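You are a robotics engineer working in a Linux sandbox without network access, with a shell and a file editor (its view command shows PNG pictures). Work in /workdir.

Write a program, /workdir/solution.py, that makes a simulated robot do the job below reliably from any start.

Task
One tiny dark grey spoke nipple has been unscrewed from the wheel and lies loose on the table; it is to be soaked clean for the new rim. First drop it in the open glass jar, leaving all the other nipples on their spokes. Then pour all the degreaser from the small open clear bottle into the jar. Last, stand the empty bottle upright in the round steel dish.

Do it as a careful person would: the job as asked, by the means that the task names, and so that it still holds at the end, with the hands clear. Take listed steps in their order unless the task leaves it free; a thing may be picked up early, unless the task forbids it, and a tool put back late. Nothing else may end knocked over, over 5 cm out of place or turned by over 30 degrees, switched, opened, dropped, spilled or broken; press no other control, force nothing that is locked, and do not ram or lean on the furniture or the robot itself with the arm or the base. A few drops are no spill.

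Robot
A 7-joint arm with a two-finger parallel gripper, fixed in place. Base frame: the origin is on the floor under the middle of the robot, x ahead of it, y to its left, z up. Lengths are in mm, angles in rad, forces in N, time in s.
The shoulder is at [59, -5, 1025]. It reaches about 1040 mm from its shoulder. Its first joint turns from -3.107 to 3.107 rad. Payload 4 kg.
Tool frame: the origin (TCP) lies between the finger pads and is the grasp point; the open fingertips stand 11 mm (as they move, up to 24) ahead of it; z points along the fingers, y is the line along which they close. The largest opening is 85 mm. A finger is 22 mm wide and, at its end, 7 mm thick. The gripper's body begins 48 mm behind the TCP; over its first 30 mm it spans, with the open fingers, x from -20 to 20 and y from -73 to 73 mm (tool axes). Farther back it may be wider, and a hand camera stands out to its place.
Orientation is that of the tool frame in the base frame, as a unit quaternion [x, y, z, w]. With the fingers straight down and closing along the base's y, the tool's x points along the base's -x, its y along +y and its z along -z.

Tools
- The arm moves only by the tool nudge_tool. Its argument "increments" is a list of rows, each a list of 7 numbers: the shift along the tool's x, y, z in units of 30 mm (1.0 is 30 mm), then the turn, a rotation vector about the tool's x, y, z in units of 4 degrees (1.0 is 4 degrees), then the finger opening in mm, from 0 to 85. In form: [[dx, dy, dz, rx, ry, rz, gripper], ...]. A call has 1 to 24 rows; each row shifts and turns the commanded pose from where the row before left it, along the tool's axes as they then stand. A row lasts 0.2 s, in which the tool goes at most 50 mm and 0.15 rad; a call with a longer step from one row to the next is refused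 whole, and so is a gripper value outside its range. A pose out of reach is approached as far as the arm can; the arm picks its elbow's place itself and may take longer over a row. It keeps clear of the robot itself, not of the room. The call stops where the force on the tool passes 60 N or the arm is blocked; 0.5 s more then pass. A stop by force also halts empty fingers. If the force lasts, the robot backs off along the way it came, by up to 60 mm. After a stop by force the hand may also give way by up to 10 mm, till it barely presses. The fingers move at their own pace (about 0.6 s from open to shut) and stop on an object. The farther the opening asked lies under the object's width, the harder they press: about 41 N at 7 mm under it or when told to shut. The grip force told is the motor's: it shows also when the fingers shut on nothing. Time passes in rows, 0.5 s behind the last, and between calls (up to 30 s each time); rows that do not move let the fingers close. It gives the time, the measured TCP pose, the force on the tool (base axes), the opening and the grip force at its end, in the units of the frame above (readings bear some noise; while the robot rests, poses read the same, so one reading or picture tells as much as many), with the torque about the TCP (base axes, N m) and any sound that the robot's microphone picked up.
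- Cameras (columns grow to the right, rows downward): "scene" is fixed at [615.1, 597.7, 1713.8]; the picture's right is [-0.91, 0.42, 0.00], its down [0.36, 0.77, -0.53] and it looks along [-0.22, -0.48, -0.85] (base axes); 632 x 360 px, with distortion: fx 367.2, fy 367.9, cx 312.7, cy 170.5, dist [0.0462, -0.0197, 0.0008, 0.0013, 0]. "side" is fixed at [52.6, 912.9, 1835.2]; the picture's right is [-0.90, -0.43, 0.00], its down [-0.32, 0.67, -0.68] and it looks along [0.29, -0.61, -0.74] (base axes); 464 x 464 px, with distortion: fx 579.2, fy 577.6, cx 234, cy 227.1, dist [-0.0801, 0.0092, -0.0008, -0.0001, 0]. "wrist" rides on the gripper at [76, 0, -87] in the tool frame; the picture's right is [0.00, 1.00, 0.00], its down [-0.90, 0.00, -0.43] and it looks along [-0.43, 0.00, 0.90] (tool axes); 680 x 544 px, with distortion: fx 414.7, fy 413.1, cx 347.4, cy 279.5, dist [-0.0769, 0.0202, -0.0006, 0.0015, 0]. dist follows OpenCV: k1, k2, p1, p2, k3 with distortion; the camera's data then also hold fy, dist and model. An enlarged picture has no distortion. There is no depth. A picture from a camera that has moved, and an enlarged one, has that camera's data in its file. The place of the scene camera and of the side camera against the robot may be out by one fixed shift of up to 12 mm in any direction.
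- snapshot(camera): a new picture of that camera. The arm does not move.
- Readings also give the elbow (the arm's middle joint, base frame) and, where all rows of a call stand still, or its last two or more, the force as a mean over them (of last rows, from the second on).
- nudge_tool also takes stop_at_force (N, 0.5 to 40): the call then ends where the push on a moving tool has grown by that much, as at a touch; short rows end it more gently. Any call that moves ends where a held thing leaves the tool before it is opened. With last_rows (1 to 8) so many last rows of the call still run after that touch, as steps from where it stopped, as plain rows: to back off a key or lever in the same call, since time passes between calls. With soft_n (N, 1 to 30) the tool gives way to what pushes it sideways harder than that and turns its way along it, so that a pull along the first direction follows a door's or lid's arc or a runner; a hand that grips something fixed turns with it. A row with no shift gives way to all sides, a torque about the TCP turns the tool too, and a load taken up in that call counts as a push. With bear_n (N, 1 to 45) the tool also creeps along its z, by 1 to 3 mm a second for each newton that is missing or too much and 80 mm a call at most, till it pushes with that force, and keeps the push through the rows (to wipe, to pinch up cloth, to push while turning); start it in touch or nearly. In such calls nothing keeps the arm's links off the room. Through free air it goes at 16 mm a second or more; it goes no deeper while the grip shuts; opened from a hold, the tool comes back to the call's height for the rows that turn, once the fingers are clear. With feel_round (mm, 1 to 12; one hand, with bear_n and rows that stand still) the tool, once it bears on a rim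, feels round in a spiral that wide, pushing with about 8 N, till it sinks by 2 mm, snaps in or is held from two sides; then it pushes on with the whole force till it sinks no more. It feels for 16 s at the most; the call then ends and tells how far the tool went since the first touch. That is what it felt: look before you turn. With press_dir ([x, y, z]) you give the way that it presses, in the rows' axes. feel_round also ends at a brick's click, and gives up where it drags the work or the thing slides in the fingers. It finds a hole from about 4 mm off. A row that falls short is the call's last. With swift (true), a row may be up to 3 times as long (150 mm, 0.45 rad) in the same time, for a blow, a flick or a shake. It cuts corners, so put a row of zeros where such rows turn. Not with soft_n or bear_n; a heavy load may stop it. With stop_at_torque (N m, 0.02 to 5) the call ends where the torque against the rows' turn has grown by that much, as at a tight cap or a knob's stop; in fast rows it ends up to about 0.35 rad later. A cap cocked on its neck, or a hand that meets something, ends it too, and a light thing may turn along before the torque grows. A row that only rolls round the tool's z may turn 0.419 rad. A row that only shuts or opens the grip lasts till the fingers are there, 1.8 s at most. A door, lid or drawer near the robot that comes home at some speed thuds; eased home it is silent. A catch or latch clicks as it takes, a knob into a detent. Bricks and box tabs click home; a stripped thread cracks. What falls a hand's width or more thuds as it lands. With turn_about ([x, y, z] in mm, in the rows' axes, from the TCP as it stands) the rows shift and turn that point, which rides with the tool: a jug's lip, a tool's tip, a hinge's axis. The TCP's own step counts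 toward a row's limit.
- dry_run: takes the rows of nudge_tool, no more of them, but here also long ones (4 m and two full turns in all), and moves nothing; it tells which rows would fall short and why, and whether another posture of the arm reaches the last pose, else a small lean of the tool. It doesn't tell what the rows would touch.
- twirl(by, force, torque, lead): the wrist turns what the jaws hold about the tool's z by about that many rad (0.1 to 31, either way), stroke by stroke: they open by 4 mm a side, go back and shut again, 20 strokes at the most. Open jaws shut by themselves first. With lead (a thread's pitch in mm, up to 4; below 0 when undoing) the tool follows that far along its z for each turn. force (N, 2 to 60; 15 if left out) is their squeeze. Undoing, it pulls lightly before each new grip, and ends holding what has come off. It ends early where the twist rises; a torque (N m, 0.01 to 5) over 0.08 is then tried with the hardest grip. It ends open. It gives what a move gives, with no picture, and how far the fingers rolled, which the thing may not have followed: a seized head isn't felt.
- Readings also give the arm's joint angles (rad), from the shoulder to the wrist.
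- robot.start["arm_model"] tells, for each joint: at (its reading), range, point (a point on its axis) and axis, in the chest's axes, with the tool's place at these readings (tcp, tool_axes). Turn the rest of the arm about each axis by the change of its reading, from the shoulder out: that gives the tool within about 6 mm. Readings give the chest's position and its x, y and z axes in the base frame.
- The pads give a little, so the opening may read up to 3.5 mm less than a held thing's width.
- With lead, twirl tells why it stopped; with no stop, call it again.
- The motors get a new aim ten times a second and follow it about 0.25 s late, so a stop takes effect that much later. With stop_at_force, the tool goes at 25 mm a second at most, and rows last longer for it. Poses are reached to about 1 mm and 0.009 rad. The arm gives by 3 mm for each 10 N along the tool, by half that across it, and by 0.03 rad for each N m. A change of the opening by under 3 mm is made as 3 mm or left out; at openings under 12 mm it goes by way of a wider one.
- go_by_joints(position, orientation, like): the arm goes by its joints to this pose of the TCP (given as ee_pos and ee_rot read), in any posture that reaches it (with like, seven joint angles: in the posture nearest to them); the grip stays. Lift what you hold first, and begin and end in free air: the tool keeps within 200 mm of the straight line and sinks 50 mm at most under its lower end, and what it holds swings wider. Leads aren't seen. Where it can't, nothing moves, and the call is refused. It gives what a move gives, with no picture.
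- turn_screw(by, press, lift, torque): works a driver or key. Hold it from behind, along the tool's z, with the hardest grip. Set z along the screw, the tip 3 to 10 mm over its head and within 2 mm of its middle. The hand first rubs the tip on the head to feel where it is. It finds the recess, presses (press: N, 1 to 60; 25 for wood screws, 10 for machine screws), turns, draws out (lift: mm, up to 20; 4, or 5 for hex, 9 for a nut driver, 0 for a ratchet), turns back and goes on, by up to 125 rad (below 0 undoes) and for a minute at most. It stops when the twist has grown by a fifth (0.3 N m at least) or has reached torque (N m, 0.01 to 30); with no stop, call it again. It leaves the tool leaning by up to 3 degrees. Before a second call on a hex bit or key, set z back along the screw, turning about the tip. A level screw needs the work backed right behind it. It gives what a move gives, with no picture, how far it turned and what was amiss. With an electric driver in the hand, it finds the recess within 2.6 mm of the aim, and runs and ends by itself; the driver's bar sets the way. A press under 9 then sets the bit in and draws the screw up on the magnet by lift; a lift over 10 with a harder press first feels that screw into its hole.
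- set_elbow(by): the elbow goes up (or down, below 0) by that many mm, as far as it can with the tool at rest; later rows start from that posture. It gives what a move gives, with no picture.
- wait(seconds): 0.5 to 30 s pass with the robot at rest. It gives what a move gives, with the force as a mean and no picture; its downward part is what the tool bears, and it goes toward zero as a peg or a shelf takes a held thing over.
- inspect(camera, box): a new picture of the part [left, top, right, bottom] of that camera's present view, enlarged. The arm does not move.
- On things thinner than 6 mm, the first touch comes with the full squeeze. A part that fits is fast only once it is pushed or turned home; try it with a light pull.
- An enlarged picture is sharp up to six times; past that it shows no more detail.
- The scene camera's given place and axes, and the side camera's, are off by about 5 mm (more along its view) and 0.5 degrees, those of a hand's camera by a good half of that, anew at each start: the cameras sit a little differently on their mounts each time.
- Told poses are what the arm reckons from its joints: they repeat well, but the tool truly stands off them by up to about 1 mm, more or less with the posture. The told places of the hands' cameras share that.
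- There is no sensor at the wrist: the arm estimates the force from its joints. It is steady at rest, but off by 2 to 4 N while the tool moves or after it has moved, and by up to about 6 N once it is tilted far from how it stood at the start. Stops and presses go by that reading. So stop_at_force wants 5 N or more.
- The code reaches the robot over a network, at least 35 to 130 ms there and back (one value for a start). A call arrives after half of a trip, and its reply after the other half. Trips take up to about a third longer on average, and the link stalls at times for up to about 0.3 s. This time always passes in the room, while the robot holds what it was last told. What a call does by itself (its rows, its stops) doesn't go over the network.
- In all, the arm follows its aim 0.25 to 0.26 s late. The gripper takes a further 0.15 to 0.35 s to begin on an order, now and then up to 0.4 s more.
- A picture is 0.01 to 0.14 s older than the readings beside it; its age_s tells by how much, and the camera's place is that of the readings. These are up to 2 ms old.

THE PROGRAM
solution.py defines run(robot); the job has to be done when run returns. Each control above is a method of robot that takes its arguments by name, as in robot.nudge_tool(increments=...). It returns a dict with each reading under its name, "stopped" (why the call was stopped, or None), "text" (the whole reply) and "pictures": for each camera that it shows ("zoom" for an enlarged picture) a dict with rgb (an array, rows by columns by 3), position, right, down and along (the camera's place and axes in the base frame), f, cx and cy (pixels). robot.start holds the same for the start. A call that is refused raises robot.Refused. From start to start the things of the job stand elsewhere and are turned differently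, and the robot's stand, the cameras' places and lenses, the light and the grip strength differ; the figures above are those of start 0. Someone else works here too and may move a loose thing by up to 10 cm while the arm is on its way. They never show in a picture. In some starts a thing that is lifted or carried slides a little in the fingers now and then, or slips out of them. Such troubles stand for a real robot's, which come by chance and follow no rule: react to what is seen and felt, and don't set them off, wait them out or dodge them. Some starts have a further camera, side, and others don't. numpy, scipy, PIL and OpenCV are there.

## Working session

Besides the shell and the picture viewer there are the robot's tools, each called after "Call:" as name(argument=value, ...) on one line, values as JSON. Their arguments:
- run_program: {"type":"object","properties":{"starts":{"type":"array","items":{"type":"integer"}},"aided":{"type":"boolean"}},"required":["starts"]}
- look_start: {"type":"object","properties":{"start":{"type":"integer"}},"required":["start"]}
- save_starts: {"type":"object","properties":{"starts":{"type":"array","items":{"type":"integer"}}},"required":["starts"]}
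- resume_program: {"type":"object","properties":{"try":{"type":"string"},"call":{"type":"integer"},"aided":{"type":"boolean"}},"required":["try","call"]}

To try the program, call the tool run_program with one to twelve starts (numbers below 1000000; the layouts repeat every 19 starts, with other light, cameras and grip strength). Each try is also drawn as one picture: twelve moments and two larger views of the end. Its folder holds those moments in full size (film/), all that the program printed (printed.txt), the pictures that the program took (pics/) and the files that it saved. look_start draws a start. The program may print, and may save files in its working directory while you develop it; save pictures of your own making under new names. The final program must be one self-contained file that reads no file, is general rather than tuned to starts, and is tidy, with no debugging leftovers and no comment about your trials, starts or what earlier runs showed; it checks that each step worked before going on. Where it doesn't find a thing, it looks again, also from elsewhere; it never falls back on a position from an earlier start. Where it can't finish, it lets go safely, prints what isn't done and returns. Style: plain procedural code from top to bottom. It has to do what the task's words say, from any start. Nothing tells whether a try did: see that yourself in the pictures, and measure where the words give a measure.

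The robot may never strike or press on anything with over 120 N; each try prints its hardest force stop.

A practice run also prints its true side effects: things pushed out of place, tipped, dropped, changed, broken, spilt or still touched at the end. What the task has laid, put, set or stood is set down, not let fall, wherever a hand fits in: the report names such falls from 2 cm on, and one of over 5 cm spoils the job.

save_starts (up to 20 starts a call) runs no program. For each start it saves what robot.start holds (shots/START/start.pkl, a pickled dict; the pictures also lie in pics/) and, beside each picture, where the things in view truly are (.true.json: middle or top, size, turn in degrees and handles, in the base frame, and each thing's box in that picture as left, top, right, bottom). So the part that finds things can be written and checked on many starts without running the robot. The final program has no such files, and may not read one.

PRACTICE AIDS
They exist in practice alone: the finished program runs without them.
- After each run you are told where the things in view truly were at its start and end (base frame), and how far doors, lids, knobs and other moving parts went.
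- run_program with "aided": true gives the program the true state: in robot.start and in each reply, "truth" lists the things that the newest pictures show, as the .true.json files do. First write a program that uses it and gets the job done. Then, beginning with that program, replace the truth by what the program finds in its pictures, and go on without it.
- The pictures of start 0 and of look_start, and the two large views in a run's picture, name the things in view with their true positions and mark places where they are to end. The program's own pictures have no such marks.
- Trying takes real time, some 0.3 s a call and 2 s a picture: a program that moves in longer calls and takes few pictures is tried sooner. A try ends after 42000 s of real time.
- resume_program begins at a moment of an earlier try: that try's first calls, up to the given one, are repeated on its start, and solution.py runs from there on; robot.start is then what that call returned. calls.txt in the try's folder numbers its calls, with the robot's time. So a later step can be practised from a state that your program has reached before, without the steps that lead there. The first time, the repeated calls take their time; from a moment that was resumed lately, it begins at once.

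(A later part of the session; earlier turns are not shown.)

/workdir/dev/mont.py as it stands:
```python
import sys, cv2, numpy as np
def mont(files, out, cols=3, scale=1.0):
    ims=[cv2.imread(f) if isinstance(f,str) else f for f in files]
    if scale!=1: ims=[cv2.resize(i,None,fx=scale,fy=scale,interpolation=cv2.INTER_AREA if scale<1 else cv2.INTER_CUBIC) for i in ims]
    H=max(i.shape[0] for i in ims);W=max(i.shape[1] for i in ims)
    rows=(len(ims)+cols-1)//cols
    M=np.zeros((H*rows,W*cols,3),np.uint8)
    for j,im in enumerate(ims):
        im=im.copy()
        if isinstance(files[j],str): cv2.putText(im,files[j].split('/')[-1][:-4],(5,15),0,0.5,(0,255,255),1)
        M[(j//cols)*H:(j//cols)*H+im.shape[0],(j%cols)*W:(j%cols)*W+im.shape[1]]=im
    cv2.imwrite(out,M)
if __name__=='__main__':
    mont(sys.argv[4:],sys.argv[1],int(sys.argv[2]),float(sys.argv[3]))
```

Call:
run_program(starts=[122,123,124,125,126,127,128,129,130,131,132,133], aided=false)

```text
start 122: the program ran to its end; ended at 184 s after 103 calls; force stops 0; side effects: none; picture: runs/025_start122/film.png
truly, at the start (base frame, mm): spoke nipple middle [486.0, 221.0, 757.0], turned 156.0 degrees; glass jar middle [492.0, -23.0, 801.0], turned 19.0 degrees; bottle of degreaser middle [449.0, -266.0, 829.0], turned -147.0 degrees; nipple dish top [527.0, 555.0, 764.0], turned 33.0 degrees
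truly, at the end (base frame, mm): spoke nipple middle [492.0, -24.0, 761.0], turned 123.0 degrees; glass jar middle [492.0, -23.0, 801.0], turned 19.0 degrees; bottle of degreaser middle [529.0, 549.0, 843.0], turned -94.0 degrees; nipple dish top [527.0, 555.0, 764.0], turned 33.0 degrees; steel parts dish middle [527.0, 555.0, 771.0], turned 33.0 degrees; spoke 2 anticlockwise of the valve hole middle [827.0, 333.0, 862.0], turned to -0.0 degrees (shut 0.0, open 25.0); spoke 4 anticlockwise of the valve hole middle [828.0, 317.0, 867.0], turned to -0.0 degrees (shut 0.0, open 25.0); spoke 1 anticlockwise of the valve hole middle [833.0, 369.0, 825.0], turned to -0.0 degrees (shut 0.0, open 25.0); spoke 28 anticlockwise of the valve hole middle [853.0, 389.0, 846.0], turned to -0.0 degrees (shut 0.0, open 25.0); spoke 27 anticlockwise of the valve hole middle [843.0, 382.0, 822.0], turned to -0.0 degrees (shut 0.0, open 25.0); spoke 3 anticlockwise of the valve hole middle [821.0, 308.0, 842.0], turned to -0.0 degrees (shut 0.0, open 25.0); spoke 26 anticlockwise of the valve hole middle [864.0, 398.0, 838.0], turned to -0.0 degrees (shut 0.0, open 25.0); spoke 5 anticlockwise of the valve hole middle [824.0, 292.0, 842.0], turned to 0.0 degrees (shut 0.0, open 25.0)
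truly, parts that move: spoke 4 anticlockwise of the valve hole turns from 0 (shut) to 25 (open) degrees: -0 at the start, -0 to -0 on the way, -0 at the end; spoke 2 anticlockwise of the valve hole turns from 0 (shut) to 25 (open) degrees: -0 at the start, -0 to -0 on the way, -0 at the end; spoke 3 anticlockwise of the valve hole turns from 0 (shut) to 25 (open) degrees: -0 at the start, -0 to -0 on the way, -0 at the end; spoke 5 anticlockwise of the valve hole turns from 0 (shut) to 25 (open) degrees: 0 at the start, 0 to 0 on the way, 0 at the end; spoke 6 anticlockwise of the valve hole turns from 0 (shut) to 25 (open) degrees: -0 at the start, -0 to -0 on the way, -0 at the end; spoke 1 anticlockwise of the valve hole turns from 0 (shut) to 25 (open) degrees: -0 at the start, -0 to -0 on the way, -0 at the end; spoke 8 anticlockwise of the valve hole turns from 0 (shut) to 25 (open) degrees: 0 at the start, 0 to 0 on the way, 0 at the end; spoke 28 anticlockwise of the valve hole turns from 0 (shut) to 25 (open) degrees: -0 at the start, -0 to -0 on the way, -0 at the end
Done: the nipple soaks in the jar and the empty bottle stands in the dish.

start 123: the program ran to its end; ended at 172 s after 103 calls; force stops 0; side effects: none; picture: runs/025_start123/film.png
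truly, at the start (base frame, mm): spoke nipple middle [561.0, 185.0, 757.0], turned 43.0 degrees; glass jar middle [690.0, 67.0, 801.0], turned -31.0 degrees; bottle of degreaser middle [579.0, -98.0, 829.0], turned -151.0 degrees; nipple dish top [623.0, 290.0, 764.0], turned -93.0 degrees
truly, at the end (base frame, mm): spoke nipple middle [689.0, 67.0, 761.0], turned -22.0 degrees; glass jar middle [690.0, 67.0, 801.0], turned -31.0 degrees; bottle of degreaser middle [619.0, 281.0, 843.0], turned -133.0 degrees; nipple dish top [623.0, 290.0, 764.0], turned -93.0 degrees; steel parts dish middle [623.0, 290.0, 771.0], turned -93.0 degrees; spoke 5 anticlockwise of the valve hole middle [874.0, 392.0, 842.0], turned to 0.0 degrees (shut 0.0, open 25.0); spoke 4 anticlockwise of the valve hole middle [878.0, 417.0, 867.0], turned to -0.0 degrees (shut 0.0, open 25.0); spoke 3 anticlockwise of the valve hole middle [871.0, 408.0, 842.0], turned to -0.0 degrees (shut 0.0, open 25.0); spoke 2 anticlockwise of the valve hole middle [877.0, 433.0, 862.0], turned to -0.0 degrees (shut 0.0, open 25.0); spoke 8 anticlockwise of the valve hole middle [918.0, 349.0, 868.0], turned to 0.0 degrees (shut 0.0, open 25.0); spoke 7 anticlockwise of the valve hole middle [914.0, 342.0, 842.0], turned to 0.0 degrees (shut 0.0, open 25.0); spoke 9 anticlockwise of the valve hole middle [928.0, 334.0, 836.0], turned to 0.0 degrees (shut 0.0, open 25.0)
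truly, parts that move: spoke 4 anticlockwise of the valve hole turns from 0 (shut) to 25 (open) degrees: -0 at the start, -0 to -0 on the way, -0 at the end; spoke 5 anticlockwise of the valve hole turns from 0 (shut) to 25 (open) degrees: 0 at the start, 0 to 0 on the way, 0 at the end; spoke 3 anticlockwise of the valve hole turns from 0 (shut) to 25 (open) degrees: -0 at the start, -0 to -0 on the way, -0 at the end; spoke 2 anticlockwise of the valve hole turns from 0 (shut) to 25 (open) degrees: -0 at the start, -0 to -0 on the way, -0 at the end; spoke 8 anticlockwise of the valve hole turns from 0 (shut) to 25 (open) degrees: 0 at the start, 0 to 0 on the way, 0 at the end; spoke 7 anticlockwise of the valve hole turns from 0 (shut) to 25 (open) degrees: 0 at the start, 0 to 0 on the way, 0 at the end; spoke 9 anticlockwise of the valve hole turns from 0 (shut) to 25 (open) degrees: 0 at the start, 0 to 0 on the way, 0 at the end; kitchen scale tare button slides from 0 (shut) to 2 (open) mm: -0 at the start, -0 to -0 on the way, -0 at the end
Done: the nipple soaks in the jar and the empty bottle stands in the dish.

start 124: the program ran to its end; ended at 176 s after 103 calls; force stops 0; side effects: none; picture: runs/025_start124/film.png
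truly, at the start (base frame, mm): spoke nipple middle [422.0, 181.0, 757.0], turned -122.0 degrees; glass jar middle [502.0, 81.0, 801.0], turned 55.0 degrees; bottle of degreaser middle [509.0, -102.0, 829.0], turned -122.0 degrees; nipple dish top [549.0, 455.0, 764.0], turned -61.0 degrees
truly, at the end (base frame, mm): spoke nipple middle [502.0, 58.0, 757.0], turned 138.0 degrees; glass jar middle [502.0, 81.0, 801.0], turned 55.0 degrees; bottle of degreaser middle [550.0, 452.0, 843.0], turned -96.0 degrees; nipple dish top [549.0, 455.0, 764.0], turned -61.0 degrees; steel parts dish middle [549.0, 455.0, 771.0], turned -61.0 degrees; spoke nipple middle [763.0, 390.0, 875.0], turned 37.0 degrees; spoke 4 anticlockwise of the valve hole middle [828.0, 417.0, 867.0], turned to -0.0 degrees (shut 0.0, open 25.0); spoke 2 anticlockwise of the valve hole middle [827.0, 433.0, 862.0], turned to -0.0 degrees (shut 0.0, open 25.0); spoke 3 anticlockwise of the valve hole middle [821.0, 408.0, 842.0], turned to -0.0 degrees (shut 0.0, open 25.0); spoke 5 anticlockwise of the valve hole middle [824.0, 392.0, 842.0], turned to 0.0 degrees (shut 0.0, open 25.0); spoke 6 anticlockwise of the valve hole middle [855.0, 359.0, 867.0], turned to -0.0 degrees (shut 0.0, open 25.0); spoke 28 anticlockwise of the valve hole middle [853.0, 489.0, 846.0], turned to -0.0 degrees (shut 0.0, open 25.0); spoke 27 anticlockwise of the valve hole middle [843.0, 482.0, 822.0], turned to -0.0 degrees (shut 0.0, open 25.0); spoke 8 anticlockwise of the valve hole middle [868.0, 349.0, 868.0], turned to 0.0 degrees (shut 0.0, open 25.0); spoke 26 anticlockwise of the valve hole middle [864.0, 498.0, 838.0], turned to -0.0 degrees (shut 0.0, open 25.0); spoke 9 anticlockwise of the valve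 hole middle [878.0, 334.0, 836.0], turned to 0.0 degrees (shut 0.0, open 25.0)
truly, parts that move: kitchen scale tare button slides from 0 (shut) to 2 (open) mm: -0 at the start, -0 to -0 on the way, -0 at the end; spoke 6 anticlockwise of the valve hole turns from 0 (shut) to 25 (open) degrees: -0 at the start, -0 to -0 on the way, -0 at the end; spoke 8 anticlockwise of the valve hole turns from 0 (shut) to 25 (open) degrees: 0 at the start, 0 to 0 on the way, 0 at the end; spoke 9 anticlockwise of the valve hole turns from 0 (shut) to 25 (open) degrees: 0 at the start, 0 to 0 on the way, 0 at the end; spoke 4 anticlockwise of the valve hole turns from 0 (shut) to 25 (open) degrees: -0 at the start, -0 to -0 on the way, -0 at the end; spoke 2 anticlockwise of the valve hole turns from 0 (shut) to 25 (open) degrees: -0 at the start, -0 to -0 on the way, -0 at the end; spoke 28 anticlockwise of the valve hole turns from 0 (shut) to 25 (open) degrees: -0 at the start, -0 to -0 on the way, -0 at the end; spoke 27 anticlockwise of the valve hole turns from 0 (shut) to 25 (open) degrees: -0 at the start, -0 to -0 on the way, -0 at the end
Done: the nipple soaks in the jar and the empty bottle stands in the dish.

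start 125: the program ran to its end; ended at 184 s after 106 calls; force stops 0; side effects: none; picture: runs/025_start125/film.png
truly, at the start (base frame, mm): spoke nipple middle [644.0, 139.0, 757.0], turned -88.0 degrees; glass jar middle [697.0, -62.0, 801.0], turned 62.0 degrees; bottle of degreaser middle [574.0, -160.0, 829.0], turned 114.0 degrees; nipple dish top [568.0, 487.0, 764.0], turned 37.0 degrees; steel parts dish middle [568.0, 487.0, 771.0], turned 37.0 degrees
truly, at the end (base frame, mm): spoke nipple middle [697.0, -63.0, 761.0], turned -148.0 degrees; glass jar middle [697.0, -62.0, 801.0], turned 62.0 degrees; bottle of degreaser middle [567.0, 475.0, 843.0], turned 150.0 degrees; nipple dish top [568.0, 487.0, 764.0], turned 37.0 degrees; steel parts dish middle [568.0, 487.0, 771.0], turned 37.0 degrees; spoke nipple middle [821.0, 392.0, 853.0], turned 23.0 degrees; spoke 2 anticlockwise of the valve hole middle [877.0, 333.0, 862.0], turned to -0.0 degrees (shut 0.0, open 25.0); spoke 4 anticlockwise of the valve hole middle [878.0, 317.0, 867.0], turned to -0.0 degrees (shut 0.0, open 25.0); spoke 3 anticlockwise of the valve hole middle [871.0, 308.0, 842.0], turned to -0.0 degrees (shut 0.0, open 25.0); spoke 1 anticlockwise of the valve hole middle [883.0, 369.0, 825.0], turned to -0.0 degrees (shut 0.0, open 25.0); spoke 28 anticlockwise of the valve hole middle [903.0, 389.0, 846.0], turned to -0.0 degrees (shut 0.0, open 25.0); spoke 5 anticlockwise of the valve hole middle [874.0, 292.0, 842.0], turned to 0.0 degrees (shut 0.0, open 25.0); spoke 27 anticlockwise of the valve hole middle [893.0, 382.0, 822.0], turned to -0.0 degrees (shut 0.0, open 25.0); spoke 26 anticlockwise of the valve hole middle [914.0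, 398.0, 838.0], turned to -0.0 degrees (shut 0.0, open 25.0)
truly, parts that move: spoke 4 anticlockwise of the valve hole turns from 0 (shut) to 25 (open) degrees: -0 at the start, -0 to -0 on the way, -0 at the end; spoke 2 anticlockwise of the valve hole turns from 0 (shut) to 25 (open) degrees: -0 at the start, -0 to -0 on the way, -0 at the end; spoke 3 anticlockwise of the valve hole turns from 0 (shut) to 25 (open) degrees: -0 at the start, -0 to -0 on the way, -0 at the end; spoke 5 anticlockwise of the valve hole turns from 0 (shut) to 25 (open) degrees: 0 at the start, 0 to 0 on the way, 0 at the end; spoke 6 anticlockwise of the valve hole turns from 0 (shut) to 25 (open) degrees: -0 at the start, -0 to -0 on the way, -0 at the end; spoke 1 anticlockwise of the valve hole turns from 0 (shut) to 25 (open) degrees: -0 at the start, -0 to -0 on the way, -0 at the end; spoke 8 anticlockwise of the valve hole turns from 0 (shut) to 25 (open) degrees: 0 at the start, 0 to 0 on the way, 0 at the end; spoke 7 anticlockwise of the valve hole turns from 0 (shut) to 25 (open) degrees: 0 at the start, 0 to 0 on the way, 0 at the end
Done: the nipple soaks in the jar and the empty bottle stands in the dish.

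start 126: the program ran to its end; ended at 242 s after 136 calls; force stops 0; side effects: none; picture: runs/025_start126/film.png
truly, at the start (base frame, mm): spoke nipple middle [613.0, 79.0, 757.0], turned -60.0 degrees; glass jar middle [506.0, 51.0, 801.0], turned -6.0 degrees; bottle of degreaser middle [611.0, 2.0, 829.0], turned 180.0 degrees; nipple dish top [584.0, 447.0, 764.0], turned -90.0 degrees
truly, at the end (base frame, mm): glass jar middle [506.0, 51.0, 801.0], turned -6.0 degrees; bottle of degreaser middle [580.0, 443.0, 843.0], turned -169.0 degrees; nipple dish top [584.0, 447.0, 764.0], turned -90.0 degrees; steel parts dish middle [584.0, 447.0, 771.0], turned -90.0 degrees; spoke 2 anticlockwise of the valve hole middle [877.0, 383.0, 862.0], turned to -0.0 degrees (shut 0.0, open 25.0); spoke 4 anticlockwise of the valve hole middle [878.0, 368.0, 867.0], turned to -0.0 degrees (shut 0.0, open 25.0); spoke 3 anticlockwise of the valve hole middle [871.0, 358.0, 842.0], turned to -0.0 degrees (shut 0.0, open 25.0); spoke 28 anticlockwise of the valve hole middle [903.0, 440.0, 846.0], turned to -0.0 degrees (shut 0.0, open 25.0); spoke 27 anticlockwise of the valve hole middle [892.0, 432.0, 822.0], turned to -0.0 degrees (shut 0.0, open 25.0); spoke 6 anticlockwise of the valve hole middle [905.0, 309.0, 867.0], turned to -0.0 degrees (shut 0.0, open 25.0); spoke 26 anticlockwise of the valve hole middle [914.0, 449.0, 838.0], turned to -0.0 degrees (shut 0.0, open 25.0); spoke 8 anticlockwise of the valve hole middle [918.0, 300.0, 868.0], turned to 0.0 degrees (shut 0.0, open 25.0); spoke 7 anticlockwise of the valve hole middle [914.0, 292.0, 842.0], turned to 0.0 degrees (shut 0.0, open 25.0); spoke 9 anticlockwise of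 the valve hole middle [928.0, 285.0, 836.0], turned to 0.0 degrees (shut 0.0, open 25.0)
truly, parts that move: spoke 4 anticlockwise of the valve hole turns from 0 (shut) to 25 (open) degrees: -0 at the start, -0 to -0 on the way, -0 at the end; spoke 2 anticlockwise of the valve hole turns from 0 (shut) to 25 (open) degrees: -0 at the start, -0 to -0 on the way, -0 at the end; spoke 6 anticlockwise of the valve hole turns from 0 (shut) to 25 (open) degrees: -0 at the start, -0 to -0 on the way, -0 at the end; spoke 8 anticlockwise of the valve hole turns from 0 (shut) to 25 (open) degrees: 0 at the start, 0 to 0 on the way, 0 at the end; spoke 27 anticlockwise of the valve hole turns from 0 (shut) to 25 (open) degrees: -0 at the start, -0 to -0 on the way, -0 at the end; spoke 28 anticlockwise of the valve hole turns from 0 (shut) to 25 (open) degrees: -0 at the start, -0 to -0 on the way, -0 at the end; spoke 26 anticlockwise of the valve hole turns from 0 (shut) to 25 (open) degrees: -0 at the start, -0 to -0 on the way, -0 at the end; spoke 7 anticlockwise of the valve hole turns from 0 (shut) to 25 (open) degrees: 0 at the start, 0 to 0 on the way, 0 at the end
put nipple in jar: the nipple does not show in the jar
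The nipple does not show in the jar, but it was let go in its mouth and is not on the table.
Done: the nipple soaks in the jar and the empty bottle stands in the dish.

start 127: the program ran to its end; ended at 187 s after 104 calls; force stops 0; side effects: none; picture: runs/025_start127/film.png
truly, at the start (base frame, mm): spoke nipple middle [482.0, 102.0, 757.0], turned -29.0 degrees; glass jar middle [696.0, -6.0, 801.0], turned 89.0 degrees; bottle of degreaser middle [562.0, 49.0, 829.0], turned -75.0 degrees; nipple dish top [528.0, 446.0, 764.0], turned 176.0 degrees
truly, at the end (base frame, mm): spoke nipple middle [695.0, -6.0, 761.0], turned -152.0 degrees; glass jar middle [696.0, -6.0, 801.0], turned 89.0 degrees; bottle of degreaser middle [526.0, 438.0, 843.0], turned -70.0 degrees; nipple dish top [528.0, 446.0, 764.0], turned 176.0 degrees; steel parts dish middle [528.0, 446.0, 771.0], turned 176.0 degrees; spoke 2 anticlockwise of the valve hole middle [877.0, 333.0, 862.0], turned to -0.0 degrees (shut 0.0, open 25.0); spoke 4 anticlockwise of the valve hole middle [878.0, 317.0, 867.0], turned to -0.0 degrees (shut 0.0, open 25.0); spoke 5 anticlockwise of the valve hole middle [874.0, 292.0, 842.0], turned to 0.0 degrees (shut 0.0, open 25.0)
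truly, parts that move: spoke 6 anticlockwise of the valve hole turns from 0 (shut) to 25 (open) degrees: -0 at the start, -0 to -0 on the way, -0 at the end; spoke 5 anticlockwise of the valve hole turns from 0 (shut) to 25 (open) degrees: 0 at the start, 0 to 0 on the way, 0 at the end; spoke 4 anticlockwise of the valve hole turns from 0 (shut) to 25 (open) degrees: -0 at the start, -0 to -0 on the way, -0 at the end; spoke 8 anticlockwise of the valve hole turns from 0 (shut) to 25 (open) degrees: 0 at the start, 0 to 0 on the way, 0 at the end; spoke 2 anticlockwise of the valve hole turns from 0 (shut) to 25 (open) degrees: -0 at the start, -0 to -0 on the way, -0 at the end; spoke 7 anticlockwise of the valve hole turns from 0 (shut) to 25 (open) degrees: 0 at the start, 0 to 0 on the way, 0 at the end; spoke 9 anticlockwise of the valve hole turns from 0 (shut) to 25 (open) degrees: 0 at the start, 0 to 0 on the way, 0 at the end; spoke 27 anticlockwise of the valve hole turns from 0 (shut) to 25 (open) degrees: -0 at the start, -0 to -0 on the way, -0 at the end
Done: the nipple soaks in the jar and the empty bottle stands in the dish.

start 128: the program ran to its end; ended at 191 s after 119 calls; force stops 0; side effects: none; picture: runs/025_start128/film.png
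truly, at the start (base frame, mm): spoke nipple middle [510.0, 333.0, 757.0], turned -75.0 degrees; glass jar middle [517.0, 151.0, 801.0], turned -65.0 degrees; bottle of degreaser middle [613.0, -19.0, 829.0], turned 164.0 degrees; nipple dish top [557.0, 551.0, 764.0], turned 97.0 degrees
truly, at the end (base frame, mm): spoke nipple middle [517.0, 150.0, 761.0], turned -81.0 degrees; glass jar middle [517.0, 151.0, 801.0], turned -65.0 degrees; bottle of degreaser middle [558.0, 544.0, 843.0], turned -158.0 degrees; nipple dish top [557.0, 551.0, 764.0], turned 97.0 degrees; steel parts dish middle [557.0, 551.0, 771.0], turned 97.0 degrees; spoke nipple middle [761.0, 409.0, 863.0], turned 43.0 degrees; spoke 2 anticlockwise of the valve hole middle [827.0, 383.0, 862.0], turned to -0.0 degrees (shut 0.0, open 25.0); spoke 4 anticlockwise of the valve hole middle [828.0, 367.0, 867.0], turned to -0.0 degrees (shut 0.0, open 25.0); spoke nipple middle [841.0, 513.0, 819.0], turned 44.0 degrees; spoke 1 anticlockwise of the valve hole middle [833.0, 419.0, 825.0], turned to -0.0 degrees (shut 0.0, open 25.0); spoke 3 anticlockwise of the valve hole middle [821.0, 358.0, 842.0], turned to -0.0 degrees (shut 0.0, open 25.0); spoke 28 anticlockwise of the valve hole middle [853.0, 439.0, 846.0], turned to -0.0 degrees (shut 0.0, open 25.0); spoke 27 anticlockwise of the valve hole middle [843.0, 432.0, 822.0], turned to -0.0 degrees (shut 0.0, open 25.0); spoke 5 anticlockwise of the valve hole middle [824.0, 342.0, 842.0], turned to 0.0 degrees (shut 0.0, open 25.0); spoke 26 anticlockwise of the valve hole middle [864.0, 448.0, 838.0], turned to -0.0 degrees (shut 0.0, open 25.0); spoke nipple middle [873.0, 523.0, 807.0], turned 19.0 degrees
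truly, parts that move: spoke 6 anticlockwise of the valve hole turns from 0 (shut) to 25 (open) degrees: -0 at the start, -0 to -0 on the way, -0 at the end; spoke 8 anticlockwise of the valve hole turns from 0 (shut) to 25 (open) degrees: 0 at the start, 0 to 0 on the way, 0 at the end; spoke 5 anticlockwise of the valve hole turns from 0 (shut) to 25 (open) degrees: 0 at the start, 0 to 0 on the way, 0 at the end; spoke 7 anticlockwise of the valve hole turns from 0 (shut) to 25 (open) degrees: 0 at the start, 0 to 0 on the way, 0 at the end; spoke 4 anticlockwise of the valve hole turns from 0 (shut) to 25 (open) degrees: -0 at the start, -0 to -0 on the way, -0 at the end; spoke 3 anticlockwise of the valve hole turns from 0 (shut) to 25 (open) degrees: -0 at the start, -0 to -0 on the way, -0 at the end; spoke 9 anticlockwise of the valve hole turns from 0 (shut) to 25 (open) degrees: 0 at the start, 0 to 0 on the way, 0 at the end; spoke 2 anticlockwise of the valve hole turns from 0 (shut) to 25 (open) degrees: -0 at the start, -0 to -0 on the way, -0 at the end
put nipple in jar: the nipple is not as it was
Done: the nipple soaks in the jar and the empty bottle stands in the dish.

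start 129: the program ran to its end; ended at 179 s after 103 calls; force stops 0; side effects: none; picture: runs/025_start129/film.png
truly, at the start (base frame, mm): spoke nipple middle [514.0, 195.0, 757.0], turned 12.0 degrees; glass jar middle [476.0, 72.0, 801.0], turned 17.0 degrees; bottle of degreaser middle [489.0, -69.0, 829.0], turned 137.0 degrees; nipple dish top [481.0, 381.0, 764.0], turned -32.0 degrees
truly, at the end (base frame, mm): spoke nipple middle [496.0, 60.0, 757.0], turned -74.0 degrees; glass jar middle [476.0, 72.0, 801.0], turned 17.0 degrees; bottle of degreaser middle [482.0, 377.0, 843.0], turned 169.0 degrees; nipple dish top [481.0, 381.0, 764.0], turned -32.0 degrees; steel parts dish middle [481.0, 381.0, 771.0], turned -32.0 degrees; spoke nipple middle [713.0, 340.0, 875.0], turned 37.0 degrees; spoke nipple middle [711.0, 409.0, 863.0], turned 43.0 degrees; spoke nipple middle [724.0, 306.0, 878.0], turned 32.0 degrees; spoke nipple middle [744.0, 276.0, 878.0], turned 32.0 degrees; spoke 4 anticlockwise of the valve hole middle [778.0, 367.0, 867.0], turned to -0.0 degrees (shut 0.0, open 25.0); spoke 2 anticlockwise of the valve hole middle [777.0, 383.0, 862.0], turned to -0.0 degrees (shut 0.0, open 25.0); spoke nipple middle [768.0, 250.0, 875.0], turned 35.0 degrees; spoke 3 anticlockwise of the valve hole middle [771.0, 358.0, 842.0], turned to -0.0 degrees (shut 0.0, open 25.0); spoke 5 anticlockwise of the valve hole middle [774.0, 342.0, 842.0], turned to 0.0 degrees (shut 0.0, open 25.0); spoke 6 anticlockwise of the valve hole middle [805.0, 309.0, 867.0], turned to -0.0 degrees (shut 0.0, open 25.0); spoke 1 anticlockwise of the valve hole middle [783.0, 419.0, 825.0], turned to -0.0 degrees (shut 0.0,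 open 25.0)
truly, parts that move: spoke 2 anticlockwise of the valve hole turns from 0 (shut) to 25 (open) degrees: -0 at the start, -0 to -0 on the way, -0 at the end; spoke 4 anticlockwise of the valve hole turns from 0 (shut) to 25 (open) degrees: -0 at the start, -0 to -0 on the way, -0 at the end; spoke 3 anticlockwise of the valve hole turns from 0 (shut) to 25 (open) degrees: -0 at the start, -0 to -0 on the way, -0 at the end; spoke 5 anticlockwise of the valve hole turns from 0 (shut) to 25 (open) degrees: 0 at the start, 0 to 0 on the way, 0 at the end; spoke 1 anticlockwise of the valve hole turns from 0 (shut) to 25 (open) degrees: -0 at the start, -0 to -0 on the way, -0 at the end; spoke 28 anticlockwise of the valve hole turns from 0 (shut) to 25 (open) degrees: -0 at the start, -0 to -0 on the way, -0 at the end; spoke 6 anticlockwise of the valve hole turns from 0 (shut) to 25 (open) degrees: -0 at the start, -0 to -0 on the way, -0 at the end; spoke 8 anticlockwise of the valve hole turns from 0 (shut) to 25 (open) degrees: 0 at the start, 0 to 0 on the way, 0 at the end
Done: the nipple soaks in the jar and the empty bottle stands in the dish.

start 130: the program ran to its end; ended at 188 s after 108 calls; force stops 0; side effects: none; picture: runs/025_start130/film.png
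truly, at the start (base frame, mm): spoke nipple middle [589.0, 55.0, 757.0], turned 140.0 degrees; glass jar middle [680.0, -41.0, 801.0], turned 104.0 degrees; bottle of degreaser middle [551.0, -255.0, 829.0], turned -124.0 degrees; nipple dish top [609.0, 459.0, 764.0], turned 5.0 degrees
truly, at the end (base frame, mm): spoke nipple middle [661.0, -12.0, 757.0], turned -153.0 degrees; glass jar middle [680.0, -41.0, 801.0], turned 104.0 degrees; bottle of degreaser middle [609.0, 446.0, 843.0], turned -75.0 degrees; nipple dish top [609.0, 459.0, 764.0], turned 5.0 degrees; steel parts dish middle [609.0, 459.0, 771.0], turned 5.0 degrees; spoke nipple middle [811.0, 409.0, 863.0], turned 43.0 degrees; spoke 2 anticlockwise of the valve hole middle [877.0, 383.0, 862.0], turned to -0.0 degrees (shut 0.0, open 25.0); spoke 4 anticlockwise of the valve hole middle [878.0, 367.0, 867.0], turned to -0.0 degrees (shut 0.0, open 25.0); spoke 3 anticlockwise of the valve hole middle [871.0, 358.0, 842.0], turned to -0.0 degrees (shut 0.0, open 25.0); spoke 5 anticlockwise of the valve hole middle [874.0, 342.0, 842.0], turned to 0.0 degrees (shut 0.0, open 25.0); spoke 1 anticlockwise of the valve hole middle [883.0, 419.0, 825.0], turned to -0.0 degrees (shut 0.0, open 25.0); spoke 28 anticlockwise of the valve hole middle [903.0, 439.0, 846.0], turned to -0.0 degrees (shut 0.0, open 25.0); spoke 27 anticlockwise of the valve hole middle [893.0, 432.0, 822.0], turned to -0.0 degrees (shut 0.0, open 25.0); spoke 6 anticlockwise of the valve hole middle [905.0, 309.0, 867.0], turned to -0.0 degrees (shut 0.0, open 25.0); spoke 26 anticlockwise of the valve hole middle [914.0, 448.0, 838.0], turned to -0.0 degrees (shut 0.0, open 25.0); spoke 8 anticlockwise of the valve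 hole middle [918.0, 299.0, 868.0], turned to 0.0 degrees (shut 0.0, open 25.0)
truly, parts that move: spoke 4 anticlockwise of the valve hole turns from 0 (shut) to 25 (open) degrees: -0 at the start, -0 to -0 on the way, -0 at the end; spoke 2 anticlockwise of the valve hole turns from 0 (shut) to 25 (open) degrees: -0 at the start, -0 to -0 on the way, -0 at the end; spoke 3 anticlockwise of the valve hole turns from 0 (shut) to 25 (open) degrees: -0 at the start, -0 to -0 on the way, -0 at the end; spoke 5 anticlockwise of the valve hole turns from 0 (shut) to 25 (open) degrees: 0 at the start, 0 to 0 on the way, 0 at the end; spoke 6 anticlockwise of the valve hole turns from 0 (shut) to 25 (open) degrees: -0 at the start, -0 to -0 on the way, -0 at the end; spoke 8 anticlockwise of the valve hole turns from 0 (shut) to 25 (open) degrees: 0 at the start, 0 to 0 on the way, 0 at the end; spoke 1 anticlockwise of the valve hole turns from 0 (shut) to 25 (open) degrees: -0 at the start, -0 to -0 on the way, -0 at the end; spoke 27 anticlockwise of the valve hole turns from 0 (shut) to 25 (open) degrees: -0 at the start, -0 to -0 on the way, -0 at the end
Done: the nipple soaks in the jar and the empty bottle stands in the dish.

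start 131: the program ran to its end; ended at 189 s after 104 calls; force stops 0; side effects: none; picture: runs/025_start131/film.png
truly, at the start (base frame, mm): spoke nipple middle [617.0, 274.0, 757.0], turned -110.0 degrees; glass jar middle [622.0, 76.0, 801.0], turned -73.0 degrees; bottle of degreaser middle [612.0, -307.0, 829.0], turned 119.0 degrees; nipple dish top [552.0, 493.0, 764.0], turned -81.0 degrees
truly, at the end (base frame, mm): spoke nipple middle [622.0, 76.0, 761.0], turned -130.0 degrees; glass jar middle [622.0, 76.0, 801.0], turned -73.0 degrees; bottle of degreaser middle [553.0, 484.0, 843.0], turned 170.0 degrees; nipple dish top [552.0, 493.0, 764.0], turned -81.0 degrees; steel parts dish middle [552.0, 493.0, 771.0], turned -81.0 degrees; spoke 2 anticlockwise of the valve hole middle [877.0, 333.0, 862.0], turned to -0.0 degrees (shut 0.0, open 25.0); spoke 4 anticlockwise of the valve hole middle [878.0, 317.0, 867.0], turned to -0.0 degrees (shut 0.0, open 25.0); spoke 3 anticlockwise of the valve hole middle [871.0, 308.0, 842.0], turned to -0.0 degrees (shut 0.0, open 25.0); spoke 1 anticlockwise of the valve hole middle [883.0, 369.0, 825.0], turned to -0.0 degrees (shut 0.0, open 25.0); spoke 28 anticlockwise of the valve hole middle [903.0, 389.0, 846.0], turned to -0.0 degrees (shut 0.0, open 25.0); spoke 27 anticlockwise of the valve hole middle [893.0, 382.0, 822.0], turned to -0.0 degrees (shut 0.0, open 25.0); spoke 5 anticlockwise of the valve hole middle [874.0, 292.0, 842.0], turned to 0.0 degrees (shut 0.0, open 25.0); spoke 26 anticlockwise of the valve hole middle [914.0, 398.0, 838.0], turned to -0.0 degrees (shut 0.0, open 25.0)
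truly, parts that move: spoke 6 anticlockwise of the valve hole turns from 0 (shut) to 25 (open) degrees: -0 at the start, -0 to -0 on the way, -0 at the end; spoke 5 anticlockwise of the valve hole turns from 0 (shut) to 25 (open) degrees: 0 at the start, 0 to 0 on the way, 0 at the end; spoke 4 anticlockwise of the valve hole turns from 0 (shut) to 25 (open) degrees: -0 at the start, -0 to -0 on the way, -0 at the end; spoke 8 anticlockwise of the valve hole turns from 0 (shut) to 25 (open) degrees: 0 at the start, 0 to 0 on the way, 0 at the end; spoke 3 anticlockwise of the valve hole turns from 0 (shut) to 25 (open) degrees: -0 at the start, -0 to -0 on the way, -0 at the end; spoke 2 anticlockwise of the valve hole turns from 0 (shut) to 25 (open) degrees: -0 at the start, -0 to -0 on the way, -0 at the end; spoke 7 anticlockwise of the valve hole turns from 0 (shut) to 25 (open) degrees: 0 at the start, 0 to 0 on the way, 0 at the end; spoke 9 anticlockwise of the valve hole turns from 0 (shut) to 25 (open) degrees: 0 at the start, 0 to 0 on the way, 0 at the end
Done: the nipple soaks in the jar and the empty bottle stands in the dish.

start 132: the program ran to its end; ended at 176 s after 103 calls; force stops 0; side effects: none; picture: runs/025_start132/film.png
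truly, at the start (base frame, mm): spoke nipple middle [550.0, 216.0, 757.0], turned 2.0 degrees; glass jar middle [494.0, 98.0, 801.0], turned -63.0 degrees; bottle of degreaser middle [681.0, 109.0, 829.0], turned -74.0 degrees; nipple dish top [481.0, 556.0, 764.0], turned -149.0 degrees; steel parts dish middle [481.0, 556.0, 771.0], turned -149.0 degrees
truly, at the end (base frame, mm): spoke nipple middle [470.0, 94.0, 757.0], turned -108.0 degrees; glass jar middle [494.0, 98.0, 801.0], turned -63.0 degrees; bottle of degreaser middle [483.0, 548.0, 843.0], turned -51.0 degrees; nipple dish top [481.0, 556.0, 764.0], turned -149.0 degrees; steel parts dish middle [481.0, 556.0, 771.0], turned -149.0 degrees; spoke 2 anticlockwise of the valve hole middle [827.0, 433.0, 862.0], turned to -0.0 degrees (shut 0.0, open 25.0); spoke 4 anticlockwise of the valve hole middle [828.0, 417.0, 867.0], turned to -0.0 degrees (shut 0.0, open 25.0); spoke 3 anticlockwise of the valve hole middle [821.0, 408.0, 842.0], turned to -0.0 degrees (shut 0.0, open 25.0); spoke 5 anticlockwise of the valve hole middle [824.0, 392.0, 842.0], turned to 0.0 degrees (shut 0.0, open 25.0); spoke 1 anticlockwise of the valve hole middle [833.0, 469.0, 825.0], turned to -0.0 degrees (shut 0.0, open 25.0); spoke 28 anticlockwise of the valve hole middle [853.0, 489.0, 846.0], turned to -0.0 degrees (shut 0.0, open 25.0); spoke 27 anticlockwise of the valve hole middle [843.0, 482.0, 822.0], turned to -0.0 degrees (shut 0.0, open 25.0)
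truly, parts that move: spoke 4 anticlockwise of the valve hole turns from 0 (shut) to 25 (open) degrees: -0 at the start, -0 to -0 on the way, -0 at the end; spoke 5 anticlockwise of the valve hole turns from 0 (shut) to 25 (open) degrees: 0 at the start, 0 to 0 on the way, 0 at the end; spoke 2 anticlockwise of the valve hole turns from 0 (shut) to 25 (open) degrees: -0 at the start, -0 to -0 on the way, -0 at the end; spoke 3 anticlockwise of the valve hole turns from 0 (shut) to 25 (open) degrees: -0 at the start, -0 to -0 on the way, -0 at the end; spoke 6 anticlockwise of the valve hole turns from 0 (shut) to 25 (open) degrees: -0 at the start, -0 to -0 on the way, -0 at the end; spoke 8 anticlockwise of the valve hole turns from 0 (shut) to 25 (open) degrees: 0 at the start, 0 to 0 on the way, 0 at the end; spoke 7 anticlockwise of the valve hole turns from 0 (shut) to 25 (open) degrees: 0 at the start, 0 to 0 on the way, 0 at the end; spoke 9 anticlockwise of the valve hole turns from 0 (shut) to 25 (open) degrees: 0 at the start, 0 to 0 on the way, 0 at the end
Done: the nipple soaks in the jar and the empty bottle stands in the dish.

start 133: the program ran to its end; ended at 177 s after 103 calls; force stops 0; side effects: none; picture: runs/025_start133/film.png
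truly, at the start (base frame, mm): spoke nipple middle [629.0, 246.0, 757.0], turned 134.0 degrees; glass jar middle [580.0, 149.0, 801.0], turned 30.0 degrees; bottle of degreaser middle [516.0, -186.0, 829.0], turned -73.0 degrees; nipple dish top [519.0, 421.0, 764.0], turned 142.0 degrees
truly, at the end (base frame, mm): spoke nipple middle [550.0, 99.0, 761.0], turned 136.0 degrees; glass jar middle [550.0, 98.0, 801.0], turned 31.0 degrees; bottle of degreaser middle [520.0, 418.0, 843.0], turned -29.0 degrees; nipple dish top [519.0, 421.0, 764.0], turned 142.0 degrees; steel parts dish middle [519.0, 421.0, 771.0], turned 142.0 degrees; spoke 4 anticlockwise of the valve hole middle [828.0, 367.0, 867.0], turned to -0.0 degrees (shut 0.0, open 25.0); spoke 2 anticlockwise of the valve hole middle [827.0, 383.0, 862.0], turned to -0.0 degrees (shut 0.0, open 25.0); spoke 3 anticlockwise of the valve hole middle [821.0, 358.0, 842.0], turned to -0.0 degrees (shut 0.0, open 25.0); spoke 5 anticlockwise of the valve hole middle [824.0, 342.0, 842.0], turned to 0.0 degrees (shut 0.0, open 25.0); spoke 6 anticlockwise of the valve hole middle [855.0, 309.0, 867.0], turned to -0.0 degrees (shut 0.0, open 25.0); spoke 28 anticlockwise of the valve hole middle [853.0, 439.0, 846.0], turned to -0.0 degrees (shut 0.0, open 25.0); spoke 27 anticlockwise of the valve hole middle [843.0, 432.0, 822.0], turned to -0.0 degrees (shut 0.0, open 25.0); spoke 8 anticlockwise of the valve hole middle [868.0, 299.0, 868.0], turned to 0.0 degrees (shut 0.0, open 25.0); spoke 26 anticlockwise of the valve hole middle [864.0, 448.0, 838.0], turned to -0.0 degrees (shut 0.0, open 25.0); spoke 7 anticlockwise of the valve hole middle [864.0, 292.0, 842.0], turned to 0.0 degrees (shut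 0.0, open 25.0)
truly, parts that move: spoke 6 anticlockwise of the valve hole turns from 0 (shut) to 25 (open) degrees: -0 at the start, -0 to -0 on the way, -0 at the end; spoke 8 anticlockwise of the valve hole turns from 0 (shut) to 25 (open) degrees: 0 at the start, 0 to 0 on the way, 0 at the end; spoke 5 anticlockwise of the valve hole turns from 0 (shut) to 25 (open) degrees: 0 at the start, 0 to 0 on the way, 0 at the end; spoke 7 anticlockwise of the valve hole turns from 0 (shut) to 25 (open) degrees: 0 at the start, 0 to 0 on the way, 0 at the end; spoke 4 anticlockwise of the valve hole turns from 0 (shut) to 25 (open) degrees: -0 at the start, -0 to -0 on the way, -0 at the end; spoke 3 anticlockwise of the valve hole turns from 0 (shut) to 25 (open) degrees: -0 at the start, -0 to -0 on the way, -0 at the end; spoke 9 anticlockwise of the valve hole turns from 0 (shut) to 25 (open) degrees: 0 at the start, 0 to 0 on the way, 0 at the end; spoke 2 anticlockwise of the valve hole turns from 0 (shut) to 25 (open) degrees: -0 at the start, -0 to -0 on the way, -0 at the end
Done: the nipple soaks in the jar and the empty bottle stands in the dish.
```

View /workdir/runs/025_start126/film.png

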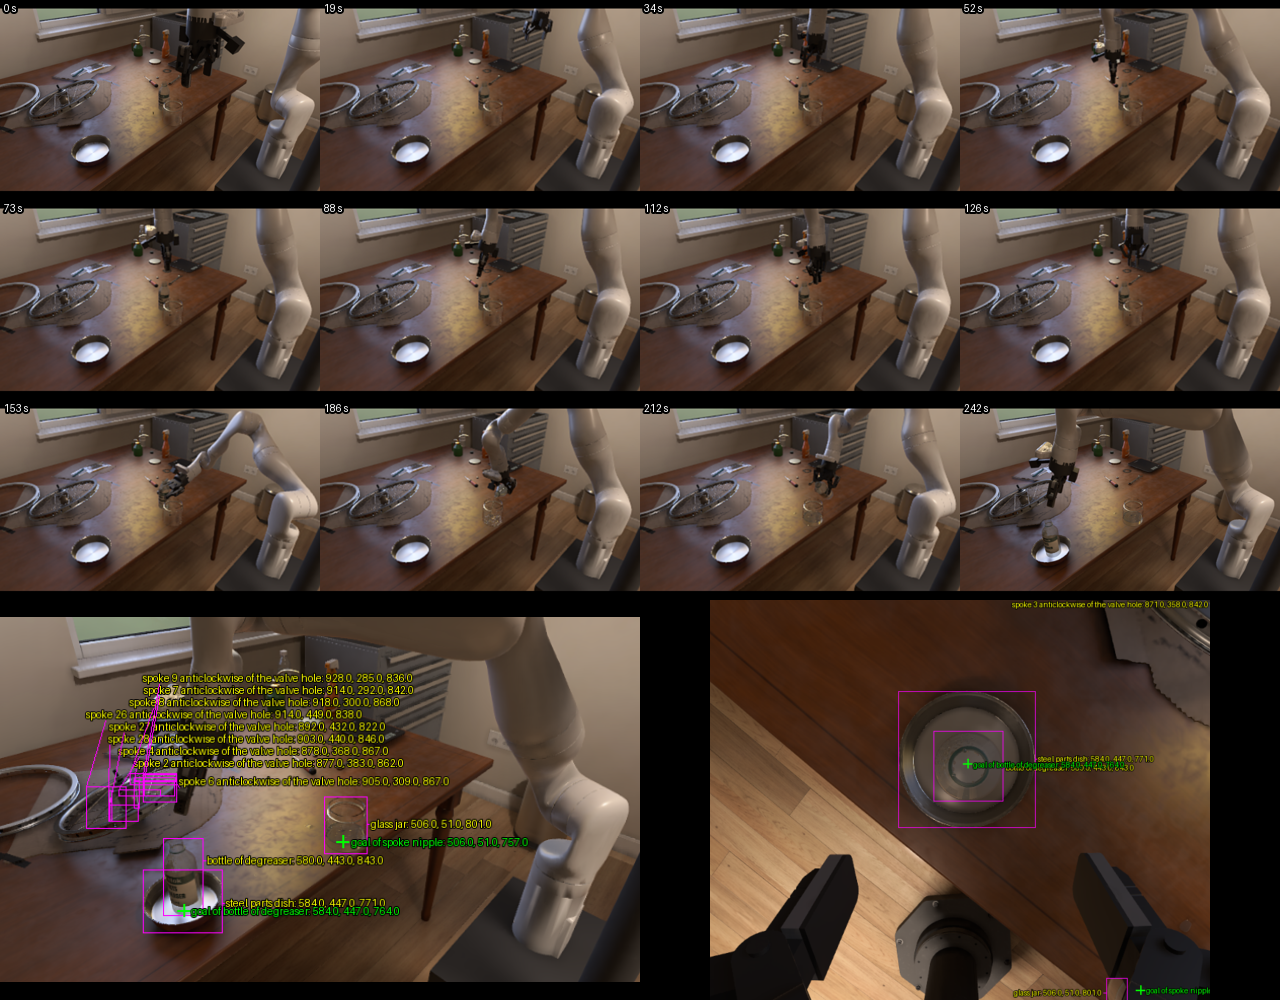

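```bash
cd /workdir && cat > /tmp/m.py <<'E'
import sys,cv2,numpy as np
sys.path.insert(0,'/workdir/dev')
from mont import mont
run=sys.argv[3]; ims=[]
for n in sys.argv[4:]:
    im=cv2.imread(f'/workdir/runs/{run}/pics/{n}.png'); im=(255*(im/255.)**.7).astype(np.uint8)
    im=cv2.resize(im,(680,544)); cv2.putText(im,n,(5,25),0,.9,(0,255,255),2); ims.append(im)
mont(ims,'/tmp/a.png',int(sys.argv[1]),float(sys.argv[2]))
E
python /tmp/m.py 3 .8 025_start126 039_zoom 045_wrist 048_wrist 058_zoom 062_zoom 066_zoom 091_zoom 095_zoom 099_zoom
```

```text
(no output)
```

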